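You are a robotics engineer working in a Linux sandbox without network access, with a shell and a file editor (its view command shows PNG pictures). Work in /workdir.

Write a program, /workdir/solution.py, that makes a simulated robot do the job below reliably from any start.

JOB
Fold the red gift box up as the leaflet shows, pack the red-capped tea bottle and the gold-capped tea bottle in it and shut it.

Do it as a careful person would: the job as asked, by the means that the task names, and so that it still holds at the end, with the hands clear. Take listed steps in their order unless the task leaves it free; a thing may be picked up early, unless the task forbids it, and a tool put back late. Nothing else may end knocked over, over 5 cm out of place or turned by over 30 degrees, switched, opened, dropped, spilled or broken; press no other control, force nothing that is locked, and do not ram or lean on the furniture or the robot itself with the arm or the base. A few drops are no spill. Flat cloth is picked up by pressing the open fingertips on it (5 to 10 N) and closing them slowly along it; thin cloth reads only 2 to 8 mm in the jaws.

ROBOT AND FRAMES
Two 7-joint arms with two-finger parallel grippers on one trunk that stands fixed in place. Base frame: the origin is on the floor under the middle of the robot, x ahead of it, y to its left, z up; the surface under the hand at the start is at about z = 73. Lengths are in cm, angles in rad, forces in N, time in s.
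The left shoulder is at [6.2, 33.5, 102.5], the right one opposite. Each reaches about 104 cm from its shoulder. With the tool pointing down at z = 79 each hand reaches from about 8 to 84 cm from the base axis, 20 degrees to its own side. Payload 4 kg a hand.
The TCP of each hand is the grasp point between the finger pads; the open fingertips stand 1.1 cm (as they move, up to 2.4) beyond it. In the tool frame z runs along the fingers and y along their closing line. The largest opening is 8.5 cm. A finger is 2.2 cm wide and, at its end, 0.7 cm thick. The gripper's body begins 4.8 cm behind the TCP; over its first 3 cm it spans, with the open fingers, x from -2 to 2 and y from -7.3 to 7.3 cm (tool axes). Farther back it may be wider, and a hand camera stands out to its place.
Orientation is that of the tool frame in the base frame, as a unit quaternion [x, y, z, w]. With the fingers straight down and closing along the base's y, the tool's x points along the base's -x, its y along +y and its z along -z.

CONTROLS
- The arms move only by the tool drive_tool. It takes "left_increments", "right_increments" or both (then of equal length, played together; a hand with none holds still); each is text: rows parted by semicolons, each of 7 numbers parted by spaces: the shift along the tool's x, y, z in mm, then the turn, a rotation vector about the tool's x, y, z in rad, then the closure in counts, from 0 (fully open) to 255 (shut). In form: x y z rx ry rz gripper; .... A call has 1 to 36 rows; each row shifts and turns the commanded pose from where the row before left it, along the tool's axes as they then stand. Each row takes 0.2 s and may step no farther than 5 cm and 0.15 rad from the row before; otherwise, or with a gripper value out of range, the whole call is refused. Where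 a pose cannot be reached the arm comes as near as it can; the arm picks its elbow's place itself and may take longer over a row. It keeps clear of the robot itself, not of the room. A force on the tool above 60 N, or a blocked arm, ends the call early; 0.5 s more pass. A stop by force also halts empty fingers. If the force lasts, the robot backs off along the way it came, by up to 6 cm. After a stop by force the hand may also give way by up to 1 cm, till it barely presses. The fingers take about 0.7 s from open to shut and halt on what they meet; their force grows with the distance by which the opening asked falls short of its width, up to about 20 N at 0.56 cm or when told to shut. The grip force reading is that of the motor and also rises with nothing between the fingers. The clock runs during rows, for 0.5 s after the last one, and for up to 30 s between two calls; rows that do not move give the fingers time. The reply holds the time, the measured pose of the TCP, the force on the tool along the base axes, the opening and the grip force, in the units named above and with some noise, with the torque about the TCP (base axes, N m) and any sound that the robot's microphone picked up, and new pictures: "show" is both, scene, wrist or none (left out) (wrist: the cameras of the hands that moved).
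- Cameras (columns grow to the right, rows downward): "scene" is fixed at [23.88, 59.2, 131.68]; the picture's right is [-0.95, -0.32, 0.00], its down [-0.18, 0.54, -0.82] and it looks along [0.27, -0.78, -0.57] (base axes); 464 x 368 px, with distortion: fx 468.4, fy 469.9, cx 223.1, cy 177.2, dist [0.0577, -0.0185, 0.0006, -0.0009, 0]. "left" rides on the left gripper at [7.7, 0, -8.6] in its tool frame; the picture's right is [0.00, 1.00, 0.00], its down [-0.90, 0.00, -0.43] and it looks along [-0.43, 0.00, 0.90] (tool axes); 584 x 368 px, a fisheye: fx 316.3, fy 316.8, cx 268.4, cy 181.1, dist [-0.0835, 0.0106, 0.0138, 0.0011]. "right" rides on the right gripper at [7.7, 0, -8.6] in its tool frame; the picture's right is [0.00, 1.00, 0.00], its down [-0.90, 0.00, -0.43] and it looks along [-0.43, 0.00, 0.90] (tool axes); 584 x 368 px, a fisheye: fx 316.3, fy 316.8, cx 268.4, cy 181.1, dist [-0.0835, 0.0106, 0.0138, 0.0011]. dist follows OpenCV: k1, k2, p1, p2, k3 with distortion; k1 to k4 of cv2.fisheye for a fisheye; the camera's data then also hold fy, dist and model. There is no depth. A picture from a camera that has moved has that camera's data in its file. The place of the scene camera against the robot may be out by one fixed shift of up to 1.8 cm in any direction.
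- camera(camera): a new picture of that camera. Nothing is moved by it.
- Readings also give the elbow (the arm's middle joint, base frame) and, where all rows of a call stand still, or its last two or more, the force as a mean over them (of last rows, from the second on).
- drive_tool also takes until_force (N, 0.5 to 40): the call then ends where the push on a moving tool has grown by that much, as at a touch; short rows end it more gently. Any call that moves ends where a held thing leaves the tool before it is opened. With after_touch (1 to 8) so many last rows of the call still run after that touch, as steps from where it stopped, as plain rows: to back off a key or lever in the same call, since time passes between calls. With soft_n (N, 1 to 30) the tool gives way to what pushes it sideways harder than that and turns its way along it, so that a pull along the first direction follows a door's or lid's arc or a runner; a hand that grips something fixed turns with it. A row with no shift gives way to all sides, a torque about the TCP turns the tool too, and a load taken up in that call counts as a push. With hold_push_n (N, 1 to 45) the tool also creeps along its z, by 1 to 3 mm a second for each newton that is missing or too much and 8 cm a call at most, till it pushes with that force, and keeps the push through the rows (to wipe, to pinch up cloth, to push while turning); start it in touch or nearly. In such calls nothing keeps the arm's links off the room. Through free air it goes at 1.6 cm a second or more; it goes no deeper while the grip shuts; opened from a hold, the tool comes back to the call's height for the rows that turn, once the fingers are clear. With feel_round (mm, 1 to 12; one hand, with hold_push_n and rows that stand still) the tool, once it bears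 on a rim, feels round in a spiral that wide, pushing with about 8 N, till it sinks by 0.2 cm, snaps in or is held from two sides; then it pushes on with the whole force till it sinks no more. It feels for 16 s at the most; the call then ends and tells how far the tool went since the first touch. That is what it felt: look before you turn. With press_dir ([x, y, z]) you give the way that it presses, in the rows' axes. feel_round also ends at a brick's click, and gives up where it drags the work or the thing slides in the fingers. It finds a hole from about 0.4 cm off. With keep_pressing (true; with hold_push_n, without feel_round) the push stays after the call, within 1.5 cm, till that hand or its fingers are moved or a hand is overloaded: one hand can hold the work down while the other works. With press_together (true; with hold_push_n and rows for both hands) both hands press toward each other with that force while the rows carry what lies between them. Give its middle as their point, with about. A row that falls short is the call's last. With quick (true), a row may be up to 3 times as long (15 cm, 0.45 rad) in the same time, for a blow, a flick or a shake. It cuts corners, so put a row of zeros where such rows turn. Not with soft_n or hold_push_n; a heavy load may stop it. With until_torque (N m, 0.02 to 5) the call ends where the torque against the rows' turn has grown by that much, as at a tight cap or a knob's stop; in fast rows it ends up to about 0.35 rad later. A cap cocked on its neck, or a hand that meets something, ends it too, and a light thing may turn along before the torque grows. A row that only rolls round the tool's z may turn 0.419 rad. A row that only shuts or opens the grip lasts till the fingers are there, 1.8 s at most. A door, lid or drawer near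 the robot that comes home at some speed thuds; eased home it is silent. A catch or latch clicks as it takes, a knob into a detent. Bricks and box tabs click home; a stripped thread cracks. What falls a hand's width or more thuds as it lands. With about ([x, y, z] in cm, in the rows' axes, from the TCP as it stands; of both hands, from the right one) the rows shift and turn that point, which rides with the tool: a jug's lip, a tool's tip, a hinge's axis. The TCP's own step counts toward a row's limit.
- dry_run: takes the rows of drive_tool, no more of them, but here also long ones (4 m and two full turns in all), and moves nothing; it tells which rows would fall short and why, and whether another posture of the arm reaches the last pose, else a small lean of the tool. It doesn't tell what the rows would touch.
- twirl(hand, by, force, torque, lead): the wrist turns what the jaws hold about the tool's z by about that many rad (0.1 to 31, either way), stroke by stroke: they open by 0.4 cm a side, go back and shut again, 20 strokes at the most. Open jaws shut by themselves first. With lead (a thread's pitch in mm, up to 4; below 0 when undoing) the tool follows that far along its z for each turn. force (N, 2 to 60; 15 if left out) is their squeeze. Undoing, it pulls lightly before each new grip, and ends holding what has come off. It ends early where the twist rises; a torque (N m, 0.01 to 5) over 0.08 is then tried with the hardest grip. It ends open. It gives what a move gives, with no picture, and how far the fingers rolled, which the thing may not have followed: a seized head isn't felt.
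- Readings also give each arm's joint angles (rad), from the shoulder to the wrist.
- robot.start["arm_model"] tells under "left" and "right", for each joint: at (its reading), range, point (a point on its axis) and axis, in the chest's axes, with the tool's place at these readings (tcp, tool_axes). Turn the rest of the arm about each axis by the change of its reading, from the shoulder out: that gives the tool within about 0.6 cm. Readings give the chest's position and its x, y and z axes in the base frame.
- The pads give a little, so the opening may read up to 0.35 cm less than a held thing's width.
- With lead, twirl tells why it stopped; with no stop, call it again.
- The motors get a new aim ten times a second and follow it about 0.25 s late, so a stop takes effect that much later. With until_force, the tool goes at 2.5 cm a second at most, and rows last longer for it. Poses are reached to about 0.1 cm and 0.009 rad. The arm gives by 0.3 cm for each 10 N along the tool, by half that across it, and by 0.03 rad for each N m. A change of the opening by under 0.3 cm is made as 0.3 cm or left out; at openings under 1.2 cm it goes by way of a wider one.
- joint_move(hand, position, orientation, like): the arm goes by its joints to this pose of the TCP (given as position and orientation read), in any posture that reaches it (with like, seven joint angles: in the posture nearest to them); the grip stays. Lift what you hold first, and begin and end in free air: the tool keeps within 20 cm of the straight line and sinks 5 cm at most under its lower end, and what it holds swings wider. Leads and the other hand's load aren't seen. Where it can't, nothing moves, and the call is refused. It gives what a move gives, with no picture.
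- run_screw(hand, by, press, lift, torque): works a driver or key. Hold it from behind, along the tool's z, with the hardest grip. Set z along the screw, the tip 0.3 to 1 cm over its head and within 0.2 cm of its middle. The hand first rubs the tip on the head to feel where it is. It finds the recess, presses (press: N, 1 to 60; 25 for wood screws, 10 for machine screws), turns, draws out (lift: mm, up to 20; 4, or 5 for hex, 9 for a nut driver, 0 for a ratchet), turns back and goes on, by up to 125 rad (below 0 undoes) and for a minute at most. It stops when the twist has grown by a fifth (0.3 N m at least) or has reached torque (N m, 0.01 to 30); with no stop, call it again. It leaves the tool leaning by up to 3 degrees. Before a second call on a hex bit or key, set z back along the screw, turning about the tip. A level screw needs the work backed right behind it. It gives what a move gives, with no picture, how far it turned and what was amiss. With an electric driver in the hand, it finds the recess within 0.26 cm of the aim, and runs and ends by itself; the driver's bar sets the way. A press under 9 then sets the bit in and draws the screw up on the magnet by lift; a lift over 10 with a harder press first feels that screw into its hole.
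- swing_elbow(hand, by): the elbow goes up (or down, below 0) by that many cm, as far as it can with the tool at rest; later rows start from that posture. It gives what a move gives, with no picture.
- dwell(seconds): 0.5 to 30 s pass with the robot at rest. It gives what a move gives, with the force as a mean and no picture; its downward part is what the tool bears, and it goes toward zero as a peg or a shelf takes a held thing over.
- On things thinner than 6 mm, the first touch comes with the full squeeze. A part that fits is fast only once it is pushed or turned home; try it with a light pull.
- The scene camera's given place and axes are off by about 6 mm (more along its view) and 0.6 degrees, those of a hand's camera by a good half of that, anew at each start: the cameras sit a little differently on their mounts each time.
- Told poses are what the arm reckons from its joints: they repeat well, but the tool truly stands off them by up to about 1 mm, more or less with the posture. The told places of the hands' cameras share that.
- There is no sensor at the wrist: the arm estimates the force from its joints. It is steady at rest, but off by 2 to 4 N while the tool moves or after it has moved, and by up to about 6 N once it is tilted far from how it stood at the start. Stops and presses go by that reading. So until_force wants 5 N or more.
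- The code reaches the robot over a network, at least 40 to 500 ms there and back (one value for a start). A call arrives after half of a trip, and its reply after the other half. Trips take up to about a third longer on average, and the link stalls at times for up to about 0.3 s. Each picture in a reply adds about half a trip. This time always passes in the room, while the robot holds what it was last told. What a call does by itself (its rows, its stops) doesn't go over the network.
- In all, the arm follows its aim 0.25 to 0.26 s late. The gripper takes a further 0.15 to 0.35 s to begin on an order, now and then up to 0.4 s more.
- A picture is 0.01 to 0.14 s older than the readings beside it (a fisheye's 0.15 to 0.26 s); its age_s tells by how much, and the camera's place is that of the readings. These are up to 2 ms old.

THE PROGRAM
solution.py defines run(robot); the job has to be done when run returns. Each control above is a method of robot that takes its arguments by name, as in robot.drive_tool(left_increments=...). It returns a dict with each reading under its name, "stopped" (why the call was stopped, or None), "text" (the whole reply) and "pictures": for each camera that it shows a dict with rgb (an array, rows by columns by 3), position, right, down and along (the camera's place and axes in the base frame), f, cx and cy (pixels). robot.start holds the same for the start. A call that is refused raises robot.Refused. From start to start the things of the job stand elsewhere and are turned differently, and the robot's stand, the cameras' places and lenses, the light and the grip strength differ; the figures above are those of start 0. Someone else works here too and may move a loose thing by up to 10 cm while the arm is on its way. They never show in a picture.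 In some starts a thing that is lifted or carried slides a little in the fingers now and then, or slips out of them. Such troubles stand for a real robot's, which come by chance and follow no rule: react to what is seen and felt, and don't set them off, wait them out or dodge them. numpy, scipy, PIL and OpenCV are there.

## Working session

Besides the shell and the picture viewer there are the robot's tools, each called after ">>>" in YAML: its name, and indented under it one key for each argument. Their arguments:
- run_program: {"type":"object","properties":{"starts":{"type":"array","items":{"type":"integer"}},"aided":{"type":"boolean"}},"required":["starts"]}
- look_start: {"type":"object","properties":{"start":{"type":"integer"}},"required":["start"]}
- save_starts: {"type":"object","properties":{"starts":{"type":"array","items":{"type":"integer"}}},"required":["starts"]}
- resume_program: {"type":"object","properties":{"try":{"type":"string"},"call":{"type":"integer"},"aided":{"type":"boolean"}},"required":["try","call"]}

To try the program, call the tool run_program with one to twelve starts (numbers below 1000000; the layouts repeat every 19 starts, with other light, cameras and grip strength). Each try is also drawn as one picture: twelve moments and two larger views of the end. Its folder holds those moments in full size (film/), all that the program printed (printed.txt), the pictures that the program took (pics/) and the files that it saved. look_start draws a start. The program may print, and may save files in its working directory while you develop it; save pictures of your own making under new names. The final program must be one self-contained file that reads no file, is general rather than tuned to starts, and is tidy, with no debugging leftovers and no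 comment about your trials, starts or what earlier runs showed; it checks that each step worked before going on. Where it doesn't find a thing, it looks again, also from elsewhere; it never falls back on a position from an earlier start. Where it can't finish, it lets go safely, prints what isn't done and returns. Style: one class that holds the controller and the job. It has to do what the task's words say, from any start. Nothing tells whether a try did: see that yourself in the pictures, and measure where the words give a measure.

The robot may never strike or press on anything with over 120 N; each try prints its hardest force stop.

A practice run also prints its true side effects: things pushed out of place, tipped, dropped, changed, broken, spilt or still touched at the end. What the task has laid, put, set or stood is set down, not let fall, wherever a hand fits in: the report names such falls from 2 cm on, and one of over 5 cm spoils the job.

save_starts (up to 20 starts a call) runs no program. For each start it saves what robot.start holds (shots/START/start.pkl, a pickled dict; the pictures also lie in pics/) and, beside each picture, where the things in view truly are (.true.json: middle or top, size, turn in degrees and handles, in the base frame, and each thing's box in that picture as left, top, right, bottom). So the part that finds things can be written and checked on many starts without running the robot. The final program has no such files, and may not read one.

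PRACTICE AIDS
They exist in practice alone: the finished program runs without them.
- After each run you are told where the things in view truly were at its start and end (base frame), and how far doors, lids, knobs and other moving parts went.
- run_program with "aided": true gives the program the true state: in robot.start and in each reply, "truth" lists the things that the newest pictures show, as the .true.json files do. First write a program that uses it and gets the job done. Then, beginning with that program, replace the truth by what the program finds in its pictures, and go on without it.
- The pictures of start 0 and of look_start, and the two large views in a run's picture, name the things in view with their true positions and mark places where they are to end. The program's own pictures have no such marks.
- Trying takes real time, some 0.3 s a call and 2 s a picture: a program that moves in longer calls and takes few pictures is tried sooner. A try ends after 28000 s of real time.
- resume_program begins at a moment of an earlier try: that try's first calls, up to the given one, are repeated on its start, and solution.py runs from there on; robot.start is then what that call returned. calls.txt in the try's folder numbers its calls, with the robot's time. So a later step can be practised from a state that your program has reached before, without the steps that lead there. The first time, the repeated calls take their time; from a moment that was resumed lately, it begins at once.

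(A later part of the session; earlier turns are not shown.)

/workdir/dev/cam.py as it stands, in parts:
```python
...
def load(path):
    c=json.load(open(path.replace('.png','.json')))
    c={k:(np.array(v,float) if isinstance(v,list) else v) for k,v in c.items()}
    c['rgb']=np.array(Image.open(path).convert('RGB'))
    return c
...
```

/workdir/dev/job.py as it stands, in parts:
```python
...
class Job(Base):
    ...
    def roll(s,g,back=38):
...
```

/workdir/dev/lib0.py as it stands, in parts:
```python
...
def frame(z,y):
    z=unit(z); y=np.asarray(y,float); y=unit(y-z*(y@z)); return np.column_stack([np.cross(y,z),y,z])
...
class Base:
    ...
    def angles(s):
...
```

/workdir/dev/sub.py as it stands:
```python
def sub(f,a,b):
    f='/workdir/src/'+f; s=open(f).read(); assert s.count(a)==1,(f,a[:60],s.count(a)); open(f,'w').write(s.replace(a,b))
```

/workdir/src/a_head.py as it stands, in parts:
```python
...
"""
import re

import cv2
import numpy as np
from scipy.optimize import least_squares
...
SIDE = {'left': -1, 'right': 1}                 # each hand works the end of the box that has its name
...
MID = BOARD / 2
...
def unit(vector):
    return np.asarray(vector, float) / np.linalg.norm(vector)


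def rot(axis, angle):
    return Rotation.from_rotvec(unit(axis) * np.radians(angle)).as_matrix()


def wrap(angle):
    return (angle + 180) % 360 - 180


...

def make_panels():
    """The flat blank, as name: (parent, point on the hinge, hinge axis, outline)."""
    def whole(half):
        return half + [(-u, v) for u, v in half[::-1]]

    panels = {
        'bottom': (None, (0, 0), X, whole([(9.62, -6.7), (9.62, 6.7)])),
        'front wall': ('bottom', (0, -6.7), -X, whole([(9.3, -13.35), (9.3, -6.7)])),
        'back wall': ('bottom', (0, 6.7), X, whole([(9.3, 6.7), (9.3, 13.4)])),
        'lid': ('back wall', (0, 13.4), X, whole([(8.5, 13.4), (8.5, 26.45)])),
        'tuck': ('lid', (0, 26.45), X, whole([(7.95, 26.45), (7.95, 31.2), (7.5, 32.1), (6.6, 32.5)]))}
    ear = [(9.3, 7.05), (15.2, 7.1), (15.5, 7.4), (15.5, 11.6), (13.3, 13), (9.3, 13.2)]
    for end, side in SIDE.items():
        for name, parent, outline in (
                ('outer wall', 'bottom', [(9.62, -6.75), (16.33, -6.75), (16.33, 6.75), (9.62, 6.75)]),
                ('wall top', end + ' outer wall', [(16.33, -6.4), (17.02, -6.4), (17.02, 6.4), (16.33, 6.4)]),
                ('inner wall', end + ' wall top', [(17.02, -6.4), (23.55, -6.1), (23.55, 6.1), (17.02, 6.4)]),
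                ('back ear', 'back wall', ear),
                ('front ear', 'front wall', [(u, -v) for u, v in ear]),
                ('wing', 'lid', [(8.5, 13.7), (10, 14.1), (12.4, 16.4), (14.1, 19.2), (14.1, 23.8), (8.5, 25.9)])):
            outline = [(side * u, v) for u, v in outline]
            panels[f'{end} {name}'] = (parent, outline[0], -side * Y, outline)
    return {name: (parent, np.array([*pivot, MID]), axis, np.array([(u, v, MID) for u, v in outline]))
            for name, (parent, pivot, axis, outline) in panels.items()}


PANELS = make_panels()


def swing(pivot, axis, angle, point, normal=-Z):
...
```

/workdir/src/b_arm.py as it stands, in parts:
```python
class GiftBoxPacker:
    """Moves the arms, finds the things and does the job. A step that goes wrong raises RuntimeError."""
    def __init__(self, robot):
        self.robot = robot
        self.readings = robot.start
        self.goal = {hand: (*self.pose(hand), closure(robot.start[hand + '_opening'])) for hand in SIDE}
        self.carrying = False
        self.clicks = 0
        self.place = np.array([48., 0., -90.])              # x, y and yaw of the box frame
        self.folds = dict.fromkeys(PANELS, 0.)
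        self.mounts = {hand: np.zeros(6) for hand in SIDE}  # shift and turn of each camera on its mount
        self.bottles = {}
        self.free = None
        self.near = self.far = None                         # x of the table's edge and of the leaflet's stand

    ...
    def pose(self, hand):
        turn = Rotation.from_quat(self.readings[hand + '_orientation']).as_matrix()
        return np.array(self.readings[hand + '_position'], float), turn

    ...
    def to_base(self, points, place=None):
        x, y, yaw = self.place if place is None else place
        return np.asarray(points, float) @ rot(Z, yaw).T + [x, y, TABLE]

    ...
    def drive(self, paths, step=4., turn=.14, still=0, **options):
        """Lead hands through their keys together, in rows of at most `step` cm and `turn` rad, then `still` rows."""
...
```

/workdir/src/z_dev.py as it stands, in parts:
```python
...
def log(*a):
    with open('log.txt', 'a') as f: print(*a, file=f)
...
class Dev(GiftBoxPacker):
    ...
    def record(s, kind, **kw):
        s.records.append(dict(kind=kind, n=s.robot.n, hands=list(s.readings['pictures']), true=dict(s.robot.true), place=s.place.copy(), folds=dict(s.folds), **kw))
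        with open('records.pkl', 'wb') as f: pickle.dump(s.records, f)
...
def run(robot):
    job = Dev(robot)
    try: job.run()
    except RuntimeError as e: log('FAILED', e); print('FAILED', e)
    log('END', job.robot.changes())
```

```bash
cd /workdir; d=runs/058_start0; ls $d/pics | grep png | tr '\n' ' '; echo; head -20 $d/log.txt | cut -c1-200; python3 - <<'E'
import pickle
R=pickle.load(open('/workdir/runs/058_start0/records.pkl','rb'))
for k,v in R[-1]['true'].items(): print(k,v)
E
```

```text
000_left.png 000_right.png 000_scene.png 006_left.png 006_right.png 007_left.png 007_right.png 008_left.png 008_right.png 010_left.png 010_right.png 011_left.png 020_right.png 034_left.png 034_right.png 035_left.png 045_left.png 045_right.png 046_left.png 046_right.png 069_left.png 069_right.png 070_left.png 082_left.png 082_right.png 083_left.png 083_right.png 103_left.png 103_right.png 104_left.png 104_right.png 124_left.png 124_right.png 125_left.png 125_right.png 145_left.png 145_right.png 146_left.png 146_right.png 167_left.png 167_right.png 168_right.png 178_left.png 178_right.png 179_left.png 179_right.png 198_left.png 198_right.png 199_left.png 199_right.png 217_left.png 217_right.png 219_left.png 219_right.png 237_left.png 237_right.png 238_left.png 238_right.png 257_left.png 257_right.png 258_left.png 258_right.png 272_right.png 302_left.png 302_right.png 303_left.png 303_right.png 321_left.png 321_right.png 322_left.png 322_right.png 341_left.png 341_right.png 342_right.png 369_left.png 369_right.png 370_right.png 381_left.png 381_right.png 390_left.png 390_right.png 391_left.png 402_left.png 402_right.png 411_left.png 411_right.png 412_left.png 412_right.png 421_left.png 421_right.png 422_left.png 422_right.png 439_left.png 439_right.png 
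TUCK_TOP 130
[1 1s] rise:252 L(-7.7 -2.7 30.6) F(-0 0 -0) o1.84 R(37.4 2.3 30.6) F(-1 -0 -1) o1.80 | @31.9,-11.8,-88 gol@58.3,-36.6,80.3 red@47.5,17.4,80.3
[2 8s] straighten:259 L(-17.4 -4.6 31.5) F(0 -2 0) | 
[3 17s] straighten:259 R(17.6 2.8 32.4) F(3 -0 -0) | 
[4 18s] take:294 L(-17.4 -4.6 31.5) F(-0 -2 -0) R(17.6 2.8 32.4) F(3 -0 -0) | 
[5 20s] take:294 L(-17.8 -3.9 31.5) F(0 -0 -1) R(17.4 2.2 32.4) F(1 1 -0) | 
[6 24s] take:294 L(-21.4 3.4 30.6) F(-0 -0 -1) R(21.2 9.1 30.0) F(1 0 -0) | 
[7 28s] take:294 L(-45.5 17.0 37.9) F(-0 -2 0) R(22.9 14.6 38.0) F(-1 -0 -0) | 
[8 31s] pick:706 L(-28.6 16.7 25.8) F(-1 1 -0) | 
[9 32s] pick:710 L(-28.7 16.6 13.8) F(-1 0 0) | 
[10 35s] pick:711 L(-28.6 16.6 12.6) F(-0 0 0) o3.96 | 
[11 38s] carry:722 L(-55.7 33.1 13.4) F(-1 -0 -3) o3.96 | red@63.1,45.0,81.2
[12 40s] carry:723 L(-55.7 33.1 12.6) F(-1 0 -2) o3.96 | red@63.1,45.0,80.3
[13 41s] carry:727 L(-55.7 33.1 13.0) F(-1 1 0) o6.04 | 
[14 42s] carry:728 L(-55.7 33.1 22.0) F(-1 -0 -0) o6.04 | 
[15 44s] pick:706 R(25.7 25.5 25.7) F(-0 0 0) | 
[16 46s] pick:710 R(25.7 25.5 13.8) F(1 1 1) | 
[17 48s] pick:711 R(25.7 25.5 12.7) F(1 1 1) o3.92 | 
[18 50s] carry:722 R(34.3 29.9 13.4) F(0 1 -2) o3.92 | gol@63.0,-45.1,81.1
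[19 51s] carry:723 R(34.3 29.9 12.7) F(2 1 -0) o3.92 | gol@62.9,-45.1,80.3
red gift box {'name': 'red gift box', 'centre': [49.6, -1.6, 73.1], 'size': [19.2, 13.4, 0.3], 'yaw': -109.0, 'tilt': 0, 'foot_top_z': [73.0, 73.3]}
red-capped tea bottle {'name': 'red-capped tea bottle', 'centre': [47.2, -0.8, 76.1], 'size': [5.8, 5.6, 14.6], 'yaw': 163.0, 'tilt': 90, 'foot_top_z': [72.1, 80.1]}
inside {'name': 'red gift box inside', 'top': [50.0, -1.7, 73.3], 'size': [14.8, 10.7], 'yaw': -109.0}
gold-capped tea bottle {'name': 'gold-capped tea bottle', 'centre': [52.8, -2.3, 76.1], 'size': [5.8, 5.6, 14.6], 'yaw': 163.0, 'tilt': 90, 'foot_top_z': [72.1, 80.1]}
gold bottle cap {'name': 'gold bottle cap', 'centre': [54.4, 4.5, 76.0], 'size': [4.0, 3.9, 1.6], 'yaw': 165.0, 'tilt': 90, 'foot_top_z': [73.3, 78.8]}
red bottle cap {'name': 'red bottle cap', 'centre': [49.1, 5.7, 76.0], 'size': [4.0, 3.9, 1.6], 'yaw': 163.0, 'tilt': 90, 'foot_top_z': [73.3, 78.8]}
left back ear {'name': 'red gift box left back ear', 'centre': [55.3, 6.5, 76.3], 'handles': [[53.0, 7.2, 75.9]], 'moves': 'turns', 'axis': [-0.01, 0.0, 1.0], 'pivot': [58.2, 5.6, 76.6], 'now': 89.6, 'shut_open': [90.0, 0.0]}
right wing {'name': 'red gift box right lid wing', 'centre': [47.0, -9.5, 77.1], 'handles': [[45.7, -9.0, 74.6]], 'moves': 'turns', 'axis': [0.95, -0.32, 0.04], 'pivot': [47.1, -9.7, 79.6], 'now': 92.7, 'shut_open': [90.0, 0.0]}
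right back ear {'name': 'red gift box right back ear', 'centre': [50.1, -11.6, 76.3], 'handles': [[47.7, -10.8, 75.9]], 'moves': 'turns', 'axis': [0.01, 0.0, -1.0], 'pivot': [52.9, -12.5, 76.6], 'now': 89.6, 'shut_open': [90.0, 0.0]}
left wing {'name': 'red gift box left lid wing', 'centre': [52.4, 6.3, 77.1], 'handles': [[51.1, 6.7, 74.6]], 'moves': 'turns', 'axis': [-0.95, 0.32, -0.04], 'pivot': [52.6, 6.4, 79.6], 'now': 92.8, 'shut_open': [90.0, 0.0]}
right inner wall {'name': 'red gift box right inner wall', 'centre': [46.8, -10.0, 76.6], 'handles': [[46.8, -10.0, 74.1]], 'moves': 'turns', 'axis': [-0.95, 0.32, 0.0], 'pivot': [46.7, -10.1, 79.9], 'now': 94.1, 'shut_open': [90.0, 0.0]}
left inner wall {'name': 'red gift box left inner wall', 'centre': [52.5, 6.9, 76.7], 'handles': [[52.5, 6.8, 74.1]], 'moves': 'turns', 'axis': [0.95, -0.32, 0.0], 'pivot': [52.5, 6.9, 80.0], 'now': 98.2, 'shut_open': [90.0, 0.0]}
left wall top {'name': 'red gift box left wall top', 'centre': [52.6, 7.2, 79.9], 'moves': 'turns', 'axis': [0.95, -0.32, 0.0], 'pivot': [52.8, 7.6, 79.8], 'now': 81.1, 'shut_open': [90.0, 0.0]}
left outer wall {'name': 'red gift box left outer wall', 'centre': [52.7, 7.6, 76.5], 'moves': 'turns', 'axis': [0.95, -0.32, 0.0], 'pivot': [52.7, 7.5, 73.1], 'now': 89.7, 'shut_open': [90.0, 0.0]}
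right wall top {'name': 'red gift box right wall top', 'centre': [46.6, -10.4, 79.9], 'moves': 'turns', 'axis': [-0.95, 0.32, 0.0], 'pivot': [46.5, -10.7, 79.8], 'now': 85.3, 'shut_open': [90.0, 0.0]}
right outer wall {'name': 'red gift box right outer wall', 'centre': [46.5, -10.7, 76.5], 'moves': 'turns', 'axis': [-0.95, 0.32, 0.0], 'pivot': [46.5, -10.7, 73.1], 'now': 89.6, 'shut_open': [90.0, 0.0]}
back wall {'name': 'red gift box back wall', 'centre': [55.9, -3.7, 76.5], 'moves': 'turns', 'axis': [-0.32, -0.95, 0.0], 'pivot': [56.0, -3.7, 73.1], 'now': 90.9, 'shut_open': [90.0, 0.0]}
lid {'name': 'red gift box lid', 'centre': [49.7, -1.6, 79.6], 'moves': 'turns', 'axis': [-0.32, -0.95, 0.0], 'pivot': [55.9, -3.7, 79.8], 'now': 91.2, 'shut_open': [90.0, 0.0]}
tuck {'name': 'red gift box tuck flap', 'centre': [43.6, 0.5, 76.4], 'handles': [[43.6, 0.5, 74.2]], 'moves': 'turns', 'axis': [-0.32, -0.95, 0.0], 'pivot': [43.5, 0.5, 79.4], 'now': 88.4, 'shut_open': [90.0, 0.0]}
left front ear {'name': 'red gift box left front ear', 'centre': [49.1, 8.4, 76.4], 'handles': [[51.5, 7.7, 76.0]], 'moves': 'turns', 'axis': [0.01, 0.0, -1.0], 'pivot': [46.3, 9.4, 76.6], 'now': 89.6, 'shut_open': [90.0, 0.0]}
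right front ear {'name': 'red gift box right front ear', 'centre': [43.1, -9.2, 76.4], 'handles': [[45.5, -10.0, 76.0]], 'moves': 'turns', 'axis': [-0.01, 0.0, 1.0], 'pivot': [40.3, -8.2, 76.6], 'now': 89.6, 'shut_open': [90.0, 0.0]}
ice tube {'name': 'ice tube', 'centre': [41.0, 51.5, 76.3], 'size': [3.6, 3.6, 6.6], 'yaw': -90.0, 'tilt': 0, 'foot_top_z': [73.0, 79.6]}
red tasting sign {'name': 'red tasting sign', 'centre': [32.0, 52.0, 77.4], 'size': [6.0, 0.4, 7.2], 'yaw': -90.0, 'tilt': 0, 'foot_top_z': [73.8, 81.0]}
ice tube cap {'name': 'ice tube cap', 'centre': [49.5, 51.5, 73.8], 'size': [4.3, 4.3, 1.6], 'yaw': -90.0, 'tilt': 0, 'foot_top_z': [73.0, 74.6]}
dispenser lid {'name': 'dispenser lid', 'centre': [48.5, 66.5, 74.6], 'size': [12.8, 12.8, 3.2], 'yaw': -90.0, 'tilt': 0, 'foot_top_z': [73.0, 76.2]}
tap button {'name': 'tap button', 'centre': [26.5, 53.7, 74.8], 'size': [2.5, 2.5, 2.0], 'yaw': -90.0, 'tilt': 0, 'foot_top_z': [73.8, 75.8]}
drying board {'name': 'drying board', 'centre': [29.0, 60.5, 74.2], 'size': [27.0, 10.0, 2.4], 'yaw': -90.0, 'tilt': 0, 'foot_top_z': [73.0, 75.4]}
tap collar {'name': 'tap collar', 'centre': [26.8, 60.0, 74.5], 'size': [3.5, 3.5, 1.5], 'yaw': -90.0, 'tilt': 0, 'foot_top_z': [73.8, 75.3]}
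gift box leaflet {'name': 'gift box leaflet', 'centre': [78.9, -8.4, 86.3], 'size': [42.0, 19.3, 26.5], 'yaw': -88.0, 'tilt': 0, 'foot_top_z': [73.0, 99.5]}
front wall {'name': 'red gift box front wall', 'centre': [43.3, 0.6, 76.5], 'moves': 'turns', 'axis': [0.32, 0.95, 0.0], 'pivot': [43.3, 0.6, 73.1], 'now': 89.4, 'shut_open': [90.0, 0.0]}
```

```bash
cd /workdir; cat > dev/data.py <<'E'
import pickle,glob,os,re,numpy as np,sys
sys.path.insert(0,'/workdir/dev')
from cam import load
def records(d):
    R=pickle.load(open(d+'/records.pkl','rb'))
    nums=sorted({int(os.path.basename(p)[:3]) if os.path.basename(p)[3]=='_' else int(os.path.basename(p).split('_')[0]) for p in glob.glob(d+'/pics/*.png')}-{0})
    ns=sorted({r['n'] for r in R})
    assert len(ns)==len(nums),(d,len(ns),len(nums))
    m=dict(zip(ns,nums))
    for r in R:
        r['files']={h:'%s/pics/%03d_%s.png'%(d,m[r['n']],h) for h in r['hands']}
        assert all(os.path.exists(f) for f in r['files'].values())
    return R
def views(r): return {h:load(f) for h,f in r['files'].items()}
if __name__=='__main__':
    for d in sorted(glob.glob('/workdir/runs/05[58]*')):
        try: print(d,len(records(d)))
        except Exception as e: print(d,'ERR',repr(e)[:100])
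E
python3 dev/data.py; cat dev/mont.py; python3 - <<'E'
import sys; sys.path.insert(0,'/workdir/dev')
from data import *
import subprocess
R=records('/workdir/runs/058_start3')
f=[r['files'][h] for r in R[1:4] for h in ('left','right')]
subprocess.run(['python3','dev/mont.py','/tmp/a.png','2','1']+f)
E
```

```text
/workdir/runs/055_start0 ERR AssertionError(('/workdir/runs/055_start0', 23, 27))
/workdir/runs/055_start1 ERR AssertionError(('/workdir/runs/055_start1', 21, 25))
/workdir/runs/055_start10 ERR AssertionError(('/workdir/runs/055_start10', 21, 25))
/workdir/runs/055_start11 ERR AssertionError(('/workdir/runs/055_start11', 36, 38))
/workdir/runs/055_start2 45
/workdir/runs/055_start3 ERR AssertionError(('/workdir/runs/055_start3', 21, 25))
/workdir/runs/055_start4 ERR AssertionError(('/workdir/runs/055_start4', 21, 25))
/workdir/runs/055_start5 48
/workdir/runs/055_start6 17
/workdir/runs/055_start7 ERR AssertionError(('/workdir/runs/055_start7', 25, 29))
/workdir/runs/055_start8 48
/workdir/runs/055_start9 ERR AssertionError(('/workdir/runs/055_start9', 23, 27))
/workdir/runs/058_start0 52
/workdir/runs/058_start1 50
/workdir/runs/058_start12 54
/workdir/runs/058_start13 50
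/workdir/runs/058_start15 58
/workdir/runs/058_start16 50
/workdir/runs/058_start17 52
/workdir/runs/058_start18 56
/workdir/runs/058_start3 56
/workdir/runs/058_start4 52
/workdir/runs/058_start6 58
/workdir/runs/058_start7 54
import sys
from PIL import Image, ImageDraw
out,cols,scale=sys.argv[1],int(sys.argv[2]),float(sys.argv[3])
fs=sys.argv[4:]
ims=[Image.open(f).convert('RGB') for f in fs]
ims=[i.resize((int(i.width*scale),int(i.height*scale)),Image.BICUBIC) for i in ims]
w=max(i.width for i in ims);h=max(i.height for i in ims)
W=Image.new('RGB',(w*cols,h*((len(ims)+cols-1)//cols)))
d=ImageDraw.Draw(W)
for k,i in enumerate(ims):
    W.paste(i,((k%cols)*w,(k//cols)*h)); d.text(((k%cols)*w+3,(k//cols)*h+2),fs[k].split('/')[-1],fill=(0,255,255))
W.save(out)
```

View /tmp/a.png

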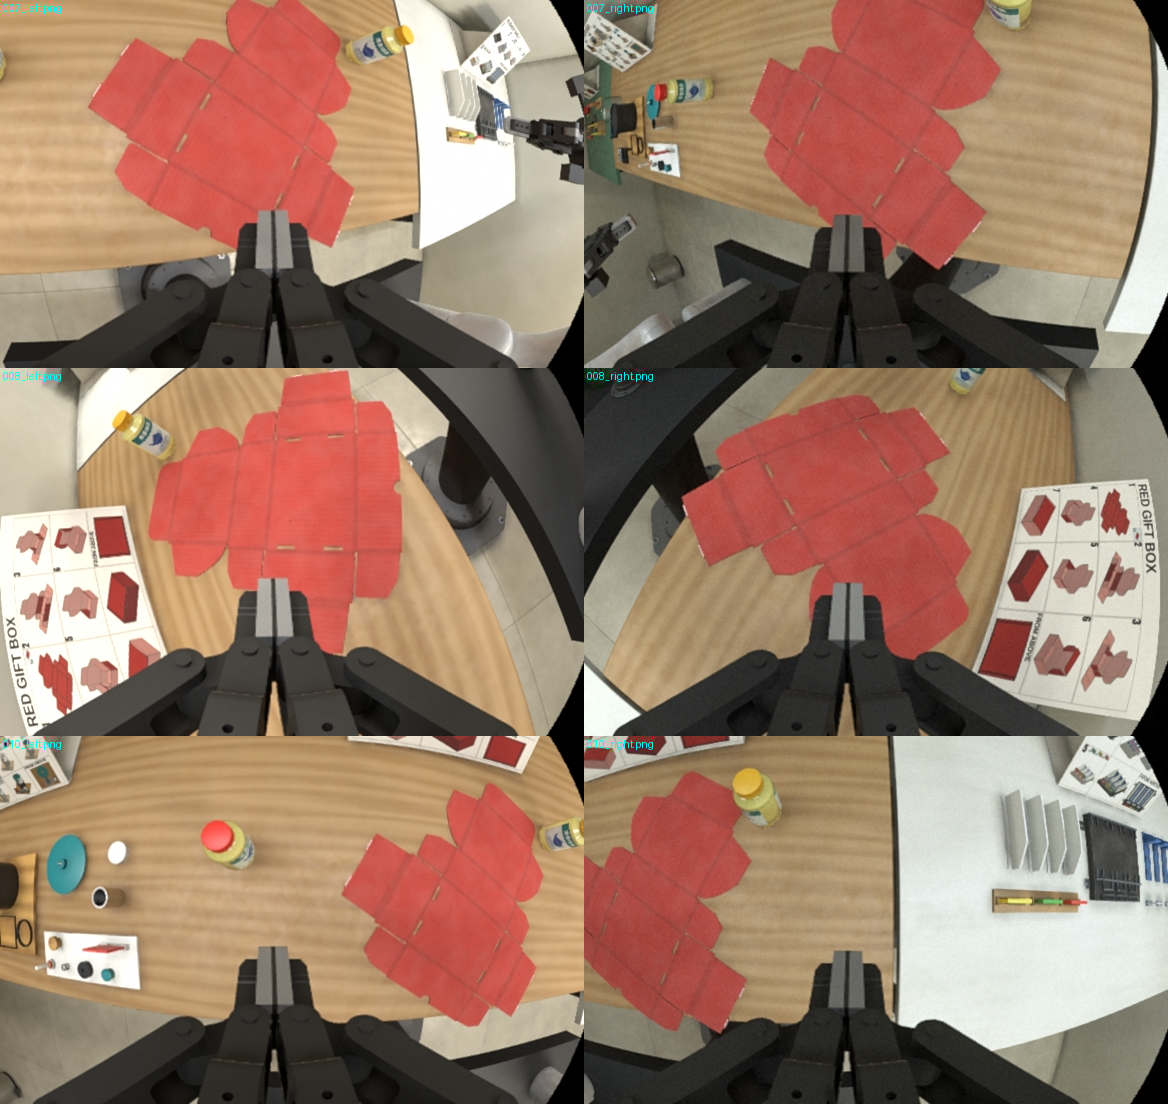

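```bash
cd /workdir; python3 - <<'E'
import sys; sys.path.insert(0,'/workdir/dev')
from data import *
import subprocess
R=records('/workdir/runs/058_start3')
L=[r for r in R if r['kind']=='look']
print([(i,r['n'],r['panels']) for i,r in enumerate(L)])
f=[r['files'][h] for r in [L[i] for i in (10,12,14,16,17,19,20,21,24,25,26,27) if i<len(L)] for h in ('left','right') if h in r['files']]
subprocess.run(['python3','dev/mont.py','/tmp/a.png','4','.62']+f)
E
```

```text
[(0, 4, ()), (1, 5, ()), (2, 6, ()), (3, 25, ()), (4, 43, ('front wall',)), (5, 53, ()), (6, 70, ('tuck',)), (7, 88, ('left wing',)), (8, 106, ('right wing',)), (9, 125, ('back wall',)), (10, 135, ()), (11, 152, ('right back ear', 'right front ear')), (12, 169, ('left back ear', 'left front ear')), (13, 187, ('right inner wall',)), (14, 205, ('right outer wall', 'right inner wall')), (15, 219, ('lid',)), (16, 256, ('right outer wall',)), (17, 274, ('left inner wall',)), (18, 292, ('left outer wall', 'left inner wall')), (19, 326, ('left outer wall',)), (20, 337, ()), (21, 346, ()), (22, 357, ()), (23, 366, ()), (24, 378, ('lid',)), (25, 394, ('lid',)), (26, 412, ('lid',)), (27, 430, ('lid',)), (28, 448, ('lid',))]
```

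View /tmp/a.png

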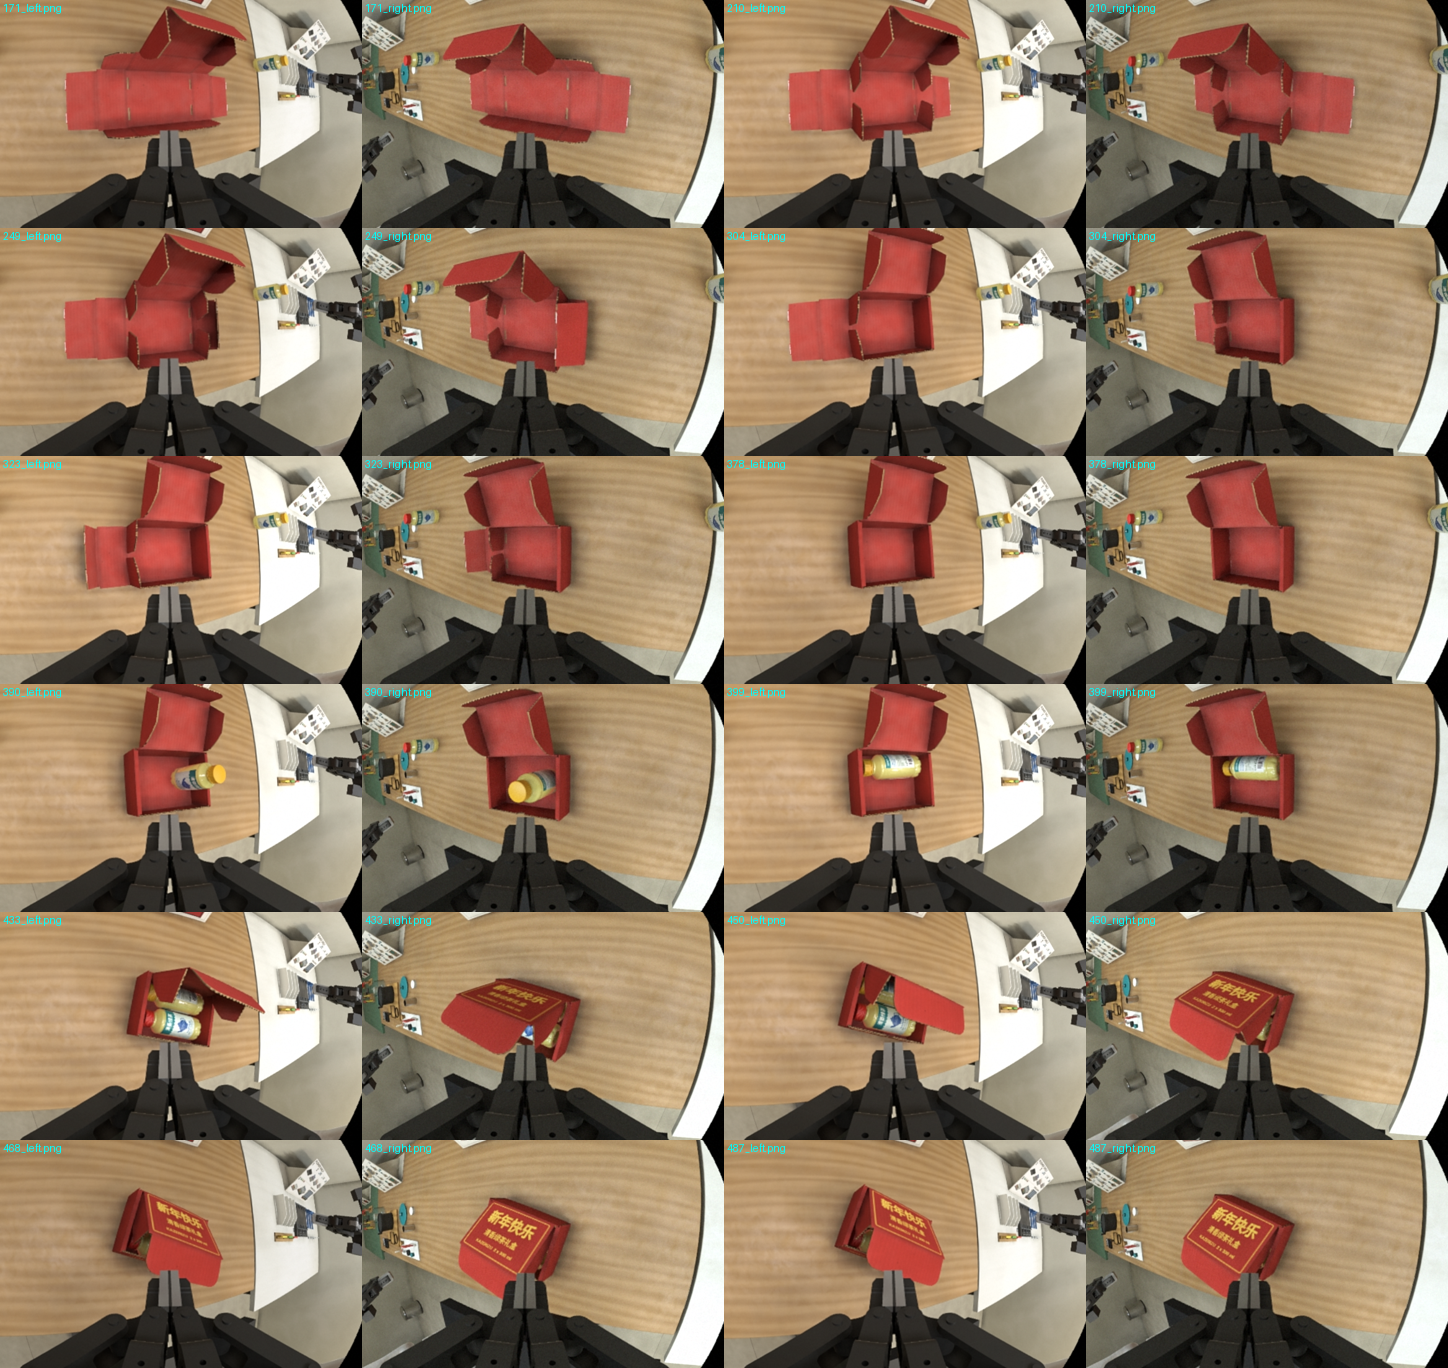

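```bash
cd /workdir; grep -l "has moved" runs/*/printed.txt; python3 - <<'E'
import glob,re,numpy as np
for d in sorted(glob.glob('/workdir/runs/05[58]*')+glob.glob('/workdir/runs/049*')):
    try: L=open(d+'/log.txt').read().split('\n')
    except: continue
    last={}
    for l in L:
        m=re.match(r'\[(\d+) (\d+)s\] (\w+):',l)
        if not m: continue
        for k,x,y in re.findall(r'(\w*)@(-?[\d.]+),(-?[\d.]+)',l):
            p=np.array([float(x),float(y)])
            if k in last and np.linalg.norm(p-last[k])>2 and m[3] not in('carry','slide_box','lay_down','drag_blank'): print(d.split('/')[-1],l[:150],'from',last[k])
            last[k]=p
E
grep -h "left the tool\|slid\b\|slip" runs/05[58]*/log.txt | sort | uniq -c | sort -rn | head -5 | cut -c1-200
```

```text
runs/055_start11/printed.txt
055_start11 [264 680s] latch_wall:618 R(9.3 -4.3 9.7) F(-1 2 2) o7.61 | @46.1,-1.7,-96 t12 Lout=2 Lwing=91 Rbear=86 Rfear=86 Rin=114 Rout=72 bwall=83 fwall=83 from [50.6 -0.8]
055_start11 [265 683s] latch_wall:619 R(20.0 -3.8 18.9) F(-1 -1 1) o7.51 | @41.7,-13.5,-76 t48 Lwing=85 Rbear=81 Rfear=82 Rin=111 Rout=58 Rtop=-0 bwall=80 fwall=8 from [46.1 -1.7]
055_start11 [267 688s] rise:247 L(-17.4 -4.5 31.6) F(1 -1 0) R(18.0 2.7 33.2) F(0 -2 0) o7.49 | @46.8,-14.3,-42 t66 Lout=1 Rbear=77 Rin=116 Rout=-14 bwall=66 fwal from [ 41.7 -13.5]
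055_start11 [270 696s] approach:306 L(-18.1 -1.9 20.0) F(-2 -2 1) o6.36 R(6.5 -14.1 16.8) F(-1 -1 0) o7.44 J7=3.06 | @35.3,-31.3,-1 t58 Rin=122 Rout=-5 bwall=69 l from [ 46.8 -14.6]
055_start11 [272 700s] withdraw:273 R(7.8 -14.7 22.8) F(-1 -0 -0) o7.44 J7=3.06 | @37.2,-33.8,11 t68 Rout=-15 from [ 35.3 -31.3]
055_start11 [273 704s] rise:247 L(-19.1 12.9 31.4) F(-2 -3 0) R(8.7 -10.1 33.2) F(-1 1 -0) o7.44 | @40.4,-24.9,-35 t70 Rin=118 Rout=-20 from [ 37.2 -33.8]
055_start11 [276 713s] approach:306 L(-18.0 -2.0 20.1) F(-1 -0 1) o6.31 R(6.4 -13.4 17.4) F(-2 -1 -1) o7.37 J7=3.06 elb99 | @32.9,-43.3,21 t74 from [ 40.4 -25. ]
055_start11 [279 720s] rise:247 L(-18.4 14.4 31.7) F(-1 -4 1) R(6.3 -9.6 30.0) F(-1 -1 0) o7.39 | @34.0,-33.7,-36 t73 Rin=117 Rout=-22 lid=-44 from [ 33.  -43.5]
055_start11 [282 730s] approach:306 L(-18.0 -2.0 20.0) F(-1 -1 1) o6.31 R(5.3 -11.3 15.5) F(6 3 6) o7.27 J7=3.06 elb97 | @27.7,-45.4,-27 t54 Lfear=102 Rin=107 Rou from [ 34.  -33.7]
055_start11 [285 737s] rise:247 L(-18.8 13.9 31.5) F(-1 -2 2) R(5.8 -7.1 27.8) F(-2 -0 0) o7.20 | @31.1,-41.1,-47 t79 Lfear=87 Lout=-1 Rout=-24 bwall=73 fwall=77 from [ 27.7 -45.6]
055_start8 [358 924s] shut_lid:666 R(3.5 -0.6 15.6) F(-1 2 1) | @49.2,-1.8,-99 gol@52.3,-2.3,76.1 t90 lid=34 red@46.3,-1.4,76.1 t90 tuck=79 from [54. -1.]
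058_start1 [361 1032s] bring_lid_over:664 R(3.9 -0.2 16.3) F(5 4 6) | @49.7,-0.6,-102 gol@53.1,-1.7,76.1 t90 lid=33 red@46.7,0.0,76.1 t90 tuck=40 from [54.8 -0.1]
058_start13 [378 1045s] bring_lid_over:664 R(3.8 0.8 16.9) F(4 13 15) | @49.0,-1.0,-101 gol@51.8,-1.6,76.1 t90 lid=27 red@45.5,-0.4,76.1 t90 tuck=58 from [53.5 -0.5]
058_start15 [305 807s] withdraw:276 L(-9.3 -1.7 21.4) F(-0 -0 -0) o3.50 R(10.3 0.2 26.7) F(-1 -1 -1) | @48.4,-2.6,-68 t43 Lbear=88 Lfear=88 Lin=84 Lout=52 Ltop=34 from [50.6 -0.7]
058_start16 [367 956s] bring_lid_over:664 R(3.8 -0.2 16.1) F(3 4 8) | @49.3,-1.2,-102 gol@52.6,-1.9,76.1 t90 lid=34 red@47.0,-0.6,76.1 t90 tuck=38 from [54.  -0.4]
058_start3 [370 1086s] bring_lid_over:664 R(3.9 -0.3 15.9) F(4 3 3) | @50.2,-1.8,-105 gol@53.6,-2.5,76.1 t90 lid=39 red@47.6,-1.1,76.1 t90 tuck=16 from [54.3 -0.6]
058_start4 [374 982s] bring_lid_over:664 R(3.9 -0.1 16.0) F(6 4 5) | @50.2,-1.4,-108 Ltop=86 gol@53.2,-2.3,76.1 t90 lid=38 red@46.9,-0.2,76.1 t90 tuck=33 from [53.7 -0.2]
058_start6 [380 990s] bring_lid_over:664 R(3.8 -0.2 16.1) F(2 6 7) | @49.1,-0.7,-102 gol@52.2,-1.4,76.1 t90 lid=35 red@46.2,-0.2,76.1 t90 tuck=26 from [53.7  0. ]
058_start7 [387 999s] bring_lid_over:664 R(3.8 -0.1 16.3) F(3 4 7) | @49.5,-1.6,-101 gol@52.8,-2.2,76.1 t90 lid=32 red@47.1,-1.2,76.1 t90 tuck=42 from [54.4 -0.5]
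     64    ! stopped in row 3 (left hand): the held thing left the tool; the commanded pose is now the measured one
     61    ! stopped in row 3 (right hand): the held thing left the tool; the commanded pose is now the measured one
     18    ! stopped in row 4 (right hand): the held thing left the tool; the commanded pose is now the measured one
     10    ! stopped in row 8 (left hand): the held thing left the tool; the commanded pose is now the measured one
     10    ! stopped in row 7 (right hand): the held thing left the tool; the commanded pose is now the measured one
```

```bash
cd /workdir; cp src/c_see.py dev/c_see_old.py; python3 - <<'E'
import sys; sys.path.insert(0,'dev')
from sub import sub
sub('src/a_head.py','''    return Rotation.from_rotvec(unit(axis) * np.radians(angle)).as_matrix()
''','''    return cv2.Rodrigues(unit(axis) * np.radians(angle))[0]
''')
sub('src/a_head.py','''import re

''','''import re
from types import SimpleNamespace

''')
sub('src/a_head.py','''    return {name: (parent, np.array([*pivot, MID]), axis, np.array([(u, v, MID) for u, v in outline]))
            for name, (parent, pivot, axis, outline) in panels.items()}
''','''    return {name: (parent, np.array([*pivot, MID]), axis, trace(outline))
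            for name, (parent, pivot, axis, outline) in panels.items()}
''')
sub('src/a_head.py','''def make_panels():
''','''def trace(corners):
    """Points along a flat outline, about a centimetre apart."""
    corners = np.array([(u, v, MID) for u, v in corners])
    return np.vstack([np.linspace(start, end, int(np.linalg.norm(end - start)) + 1, endpoint=False)
                      for start, end in zip(corners, np.roll(corners, -1, axis=0))])


def make_panels():
''')
open('src/a_head.py','a').write('''
def outlines(angles):
    """The outlines of the panels in the box frame, with the hinges at these angles."""
    frames, result = {None: (np.eye(3), np.zeros(3))}, []
    for angle, (name, (parent, pivot, axis, outline)) in zip(angles, PANELS.items()):
        (turn, shift), fold = frames[parent], rot(axis, angle)
        turn, shift = frames[name] = turn @ fold, shift + turn @ (pivot - fold @ pivot)
        result.append(outline @ turn.T + shift)
    return result


def climb(score, state, steps, levels):
    """Hill-climb a score along each coordinate, with ever smaller steps; returns the best score and its state."""
    best = score(state)
    for scale in .5 ** np.arange(levels):
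        moves, before = np.diag(scale * np.asarray(steps, float))[np.flatnonzero(steps)], None
        while best != before:
            before = best
            for move in moves:
                best, state = max((best, state), *[(score(trial), trial) for trial in (state + move, state - move)],
                                  key=lambda pair: pair[0])
    return best, state


def sample(image, pixels):
    """An image's values at rows of pixels, 0 beyond its border."""
    return cv2.remap(image, pixels.astype(np.float32), None, cv2.INTER_LINEAR)


def grow(mask, pixels):
    return cv2.dilate(mask.astype(np.uint8), cv2.getStructuringElement(cv2.MORPH_ELLIPSE, (2 * pixels + 1,) * 2)) > 0


''')
E
cat > src/c_see.py <<'E'
    # ------------------------------------------------------------------ seeing

    def views(self):
        """The newest pictures. Their map `card` is 1 on red card, 0 where a gripper may hide it and -1 elsewhere."""
        views = []
        for hand, picture in self.readings['pictures'].items():
            rgb = cv2.GaussianBlur(np.asarray(picture['rgb'], np.float32), (0, 0), .7) + 1
            red, green, blue = cv2.split(rgb)
            card = (np.maximum(green, blue) < .56 * red) & (red > 35)
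            grey = rgb.min(axis=2) > .7 * rgb.max(axis=2)
            black = grey & (red < 70) | (red < 25)
            hidden = grow(black, 2) | grow(grey & grow(black, 22), 1)
            view = SimpleNamespace(hand=hand, lens=picture, rgb=rgb, redness=red - 1.35 * green,
                                   position=np.array(picture['position'], float),
                                   axes=np.array([picture[axis] for axis in ('right', 'down', 'along')], float),
                                   card=np.where(card, 1, np.where(hidden, 0, -1)).astype(np.float32))
            view.small = cv2.resize(view.card, None, fx=.5, fy=.5, interpolation=cv2.INTER_AREA)
            views.append(view)
        return views

    def project(self, view, points, mounts=None):
        """The pixels at which a fisheye view shows points of the base frame."""
        mount, lens = (mounts or self.mounts)[view.hand], view.lens
        x, y, z = np.moveaxis((points - view.position) @ (cv2.Rodrigues(mount[3:])[0] @ view.axes).T + mount[:3], -1, 0)
        radius = np.hypot(x, y) + 1e-9
        angle = np.minimum(np.arctan2(radius, z), 1.4)
        scale = angle * np.polyval([*lens['dist'][::-1], 1], angle ** 2) / radius
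        return np.stack([lens['cx'] + lens['f'] * scale * x, lens['cy'] + lens['fy'] * scale * y], axis=-1)

    def model(self, state):
        """Points round all panels in the base frame, for a state made of the box's place and its hinge angles."""
        return self.to_base(np.vstack(outlines(state[3:])), state[:3])

    def match(self, views, state):
        """How much more card than other things the box's silhouette covers in the views, in pixels."""
        points, total = self.model(state), 0.
        for view in views:
            mask = silhouette(self.project(view, points) / 2 - .25, view.small.shape)
            total += 4 * float(view.small[mask].sum())
        return total

    def edge_points(self, view, state):
        """Which model points lie on the silhouette, their outward normals, and where the card's edge is found."""
        pixels = self.project(view, self.model(state))
        mask = silhouette(pixels, view.card.shape).astype(np.float32)
        along = np.vstack([np.roll(loop, -1, axis=0) - np.roll(loop, 1, axis=0) for loop in np.split(pixels, BREAKS)])
        normals = along[:, ::-1] * [1, -1] / (np.linalg.norm(along, axis=1, keepdims=True) + 1e-9)
        before, behind = sample(mask, pixels[:, None] + [[2], [-2]] * normals[:, None]).T
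        normals *= np.sign(behind - before)[:, None]
        steps = np.linspace(-3.5, 3.5, 15)
        lines = pixels[:, None] + steps[:, None] * normals[:, None]
        card, redness = sample(view.card, lines), sample(view.redness, lines)
        inner, outer = redness[:, :1], redness[:, -1:]
        shifts = .5 * np.clip((redness - outer) / np.maximum(inner - outer, 1), 0, 1).sum(axis=1) - 3.75
        found = (np.abs(behind - before) > .9) & (card[:, 0] > .9) & (card[:, -1] < -.9)
        return found, normals[found], (pixels + shifts[:, None] * normals)[found]

    def refine(self, views, state, calibrate=False):
        """Fit the silhouette to the card's edges; returns the state and, if asked, corrects the cameras' mounts."""
        hinges = np.where(np.abs(state[3:]) > 10, 3., .3)
        spread = np.concatenate([[2, 2, 5], hinges] + 2 * calibrate * [[.35] * 3 + [.006] * 3])
        guess = np.concatenate([state] + calibrate * list(self.mounts.values()))

        def unpack(change):
            values = guess + spread * change
            return values[:len(state)], dict(zip(SIDE, values[len(state):].reshape(2, -1))) if calibrate else self.mounts

        def errors(change, edges):
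            state, mounts = unpack(change)
            points = self.model(state)
            return np.concatenate([change] + [
                ((self.project(view, points[found], mounts) - pixels) * normals).sum(axis=1) / .8
                for view, (found, normals, pixels) in zip(views, edges)])

        change, fitted = np.zeros(len(guess)), state
        for _ in range(6 if calibrate else 3):
            edges = [self.edge_points(view, fitted) for view in views]
            change = least_squares(errors, change, args=(edges,), loss='soft_l1', max_nfev=5).x
            fitted, self.mounts = unpack(change)
        return fitted

    def state(self, expected=()):
        return np.array([*self.place, *{**self.folds, **dict(expected)}.values()], float)

    def locate(self, views, expected):
        """Find the box's place and hinge angles, trying both the expected angles and those it had."""
        results = []
        for start in [self.state(expected)] + [self.state()] * bool(expected):
            steps = [2, 2, 6] + [16 * (name in expected or abs(angle) > 10) for name, angle in self.folds.items()]

            def score(state):
                return self.match(views, state) - 4 * np.abs(state - start)[3:].sum()

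            results.append(climb(score, climb(score, start, np.array(steps) * (np.arange(len(steps)) < 3), 3)[1], steps, 4))
        best = max(results, key=lambda result: result[0])[1]
        state = self.refine(views, best)
        self.place, self.folds = state[:3], dict(zip(PANELS, state[3:]))

    def take(self, keys):
        self.drive({hand: [key] for hand, key in keys.items()}, still=1, show='wrist')
        return self.views()

E
python3 - <<'E'
import sys; sys.path.insert(0,'/workdir/dev')
from sub import sub
sub('/workdir/src/a_head.py','''PANELS = make_panels()
''','''PANELS = make_panels()
BREAKS = np.cumsum([len(outline) for *_, outline in PANELS.values()])[:-1]
''')
sub('/workdir/src/a_head.py','''def climb(''','''def silhouette(pixels, shape):
    """The mask that the panels cover, from the pixels of their outlines."""
    mask = np.zeros(shape, np.uint8)
    for loop in np.split(np.round(16 * pixels).astype(np.int32), BREAKS):
        cv2.fillPoly(mask, [loop], 1, shift=4)
    return mask > 0


def climb(''')
E
cat > dev/vt.py <<'E'
"""offline replay of the vision"""
import sys,time,pickle,types,os
os.environ['OMP_NUM_THREADS']='1'; os.environ['OPENBLAS_NUM_THREADS']='1'
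sys.path.insert(0,'/workdir/dev')
from data import *
import cv2; cv2.setNumThreads(1)
src=''.join(open(f).read() for f in sorted(glob.glob('/workdir/src/[a-f]_*.py')))
S=types.ModuleType('S'); exec(compile(src,'S','exec'),S.__dict__)
np.set_printoptions(precision=2,suppress=True,linewidth=200)
ABBR = {'left ': 'L', 'right ': 'R', 'front ': 'f', 'back ': 'b', 'outer wall': 'out', 'inner wall': 'in', 'wall top': 'top'}
def abbr(n):
    for a,b in ABBR.items(): n=n.replace(a,b)
    return n
def job():
    st={}
    for h in S.SIDE: st.update({h+'_position':[40,0,100],h+'_orientation':[0,1,0,0],h+'_opening':8.5})
    return S.GiftBoxPacker(types.SimpleNamespace(start=st))
def V(j,r):
    j.readings=dict(j.readings,pictures=views(r)); return j.views()
def truth(r):
    T=r['true']; b=T['red gift box']
    return np.array([*b['centre'][:2],b['yaw']]+[T[n]['now'] if n in T and 'now' in T[n] else 0 for n in S.PANELS],float)
def yaw_true(r):
    T=r['true']; A=[]
    return T['red gift box']['yaw']
def expected(r):
    p=r['panels']; e={}
    if not p: return e
    side=p[0].split()[0]
    if p==('front wall',): return {'front wall':74}
    if p==('tuck',): return {'tuck':82}
    if 'wing' in p[0]: return {p[0]:93}
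    if p==('back wall',): return {'back wall':69}
    if 'ear' in p[0]: return dict.fromkeys(p,88)
    if len(p)==2: return {p[0]:42,p[1]:92}
    if 'inner' in p[0]: return {p[0]:59}
    if 'outer' in p[0]: return {side+' '+n:90 for n in ('outer wall','wall top','inner wall','back ear','front ear')}|{'front wall':90,'back wall':90}
    if p==('lid',):
        if len(r['hands'])==1: return {'lid':-68}
        return {'lid':8} if r['folds']['lid']<0 else {'lid':91,'tuck':88}
def draw(j,vs,state,out,scale=2):
    ims=[]
    for v in vs:
        im=cv2.resize(v.lens['rgb'],None,fx=scale,fy=scale,interpolation=cv2.INTER_CUBIC)
        px=(j.project(v,j.model(state))+.5)*scale-.5
        for l in np.split(np.round(px*16).astype(np.int32),S.BREAKS): cv2.polylines(im,[l],True,(0,255,255),1,cv2.LINE_AA,4)
        ims.append(im)
    cv2.imwrite(out,np.hstack(ims)[...,::-1])
def report(j,r,tag=''):
    t=truth(r); s=j.state(); e=s-t; e[2]=S.wrap(e[2])
    return '%4d %-22s d %5.2f %5.2f yaw %5.1f %s '%(r['n'],','.join(abbr(p) for p in r.get('panels',()))[:22],*e[:3],tag)+' '.join('%s=%.0f(%.0f)'%(abbr(n),a,b) for n,a,b in zip(S.PANELS,s[3:],t[3:]) if abs(a-b)>4)
E
cat > /tmp/t.py <<'E'
import sys; sys.path.insert(0,'/workdir/dev')
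from vt import *
R=records('/workdir/runs/058_start'+sys.argv[1]); j=job()
j.place=truth(R[0])[:3]+[1,1,3]
t0=time.time(); j.locate(V(j,R[1]),{}); print(report(j,R[1]),time.time()-t0)
vs=V(j,R[0])+V(j,R[1])+V(j,R[2])+V(j,R[3])
t0=time.time(); s=j.refine(vs,j.state(),True); j.place=s[:3]; print(report(j,R[1]),time.time()-t0,j.mounts)
for r in R[4:]:
    if r['kind']!='look': continue
    if np.linalg.norm((r['place']-j.place)[:2])>2: j.place=r['place'].copy()
    if len(r['hands'])==1: j.folds.update({'front wall':90,'back wall':90})
    t0=time.time(); j.locate(V(j,r),expected(r)); print(report(j,r,'%.1fs'%(time.time()-t0)))
E
python3 /tmp/t.py 0
```

```text
Traceback (most recent call last):
  File "<stdin>", line 3, in <module>
  File "/workdir/dev/sub.py", line 2, in sub
    f='/workdir/src/'+f; s=open(f).read(); assert s.count(a)==1,(f,a[:60],s.count(a)); open(f,'w').write(s.replace(a,b))
                           ~~~~^^^
FileNotFoundError: [Errno 2] No such file or directory: '/workdir/src/src/a_head.py'
Traceback (most recent call last):
  File "<stdin>", line 3, in <module>
  File "/workdir/dev/sub.py", line 2, in sub
    f='/workdir/src/'+f; s=open(f).read(); assert s.count(a)==1,(f,a[:60],s.count(a)); open(f,'w').write(s.replace(a,b))
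                           ~~~~^^^
FileNotFoundError: [Errno 2] No such file or directory: '/workdir/src//workdir/src/a_head.py'
Traceback (most recent call last):
  File "/tmp/t.py", line 5, in <module>
    t0=time.time(); j.locate(V(j,R[1]),{}); print(report(j,R[1]),time.time()-t0)
                             ~^^^^^^^^
  File "/workdir/dev/vt.py", line 19, in V
    j.readings=dict(j.readings,pictures=views(r)); return j.views()
                                                          ~~~~~~~^^
  File "S", line 290, in views
NameError: name 'grow' is not defined
```

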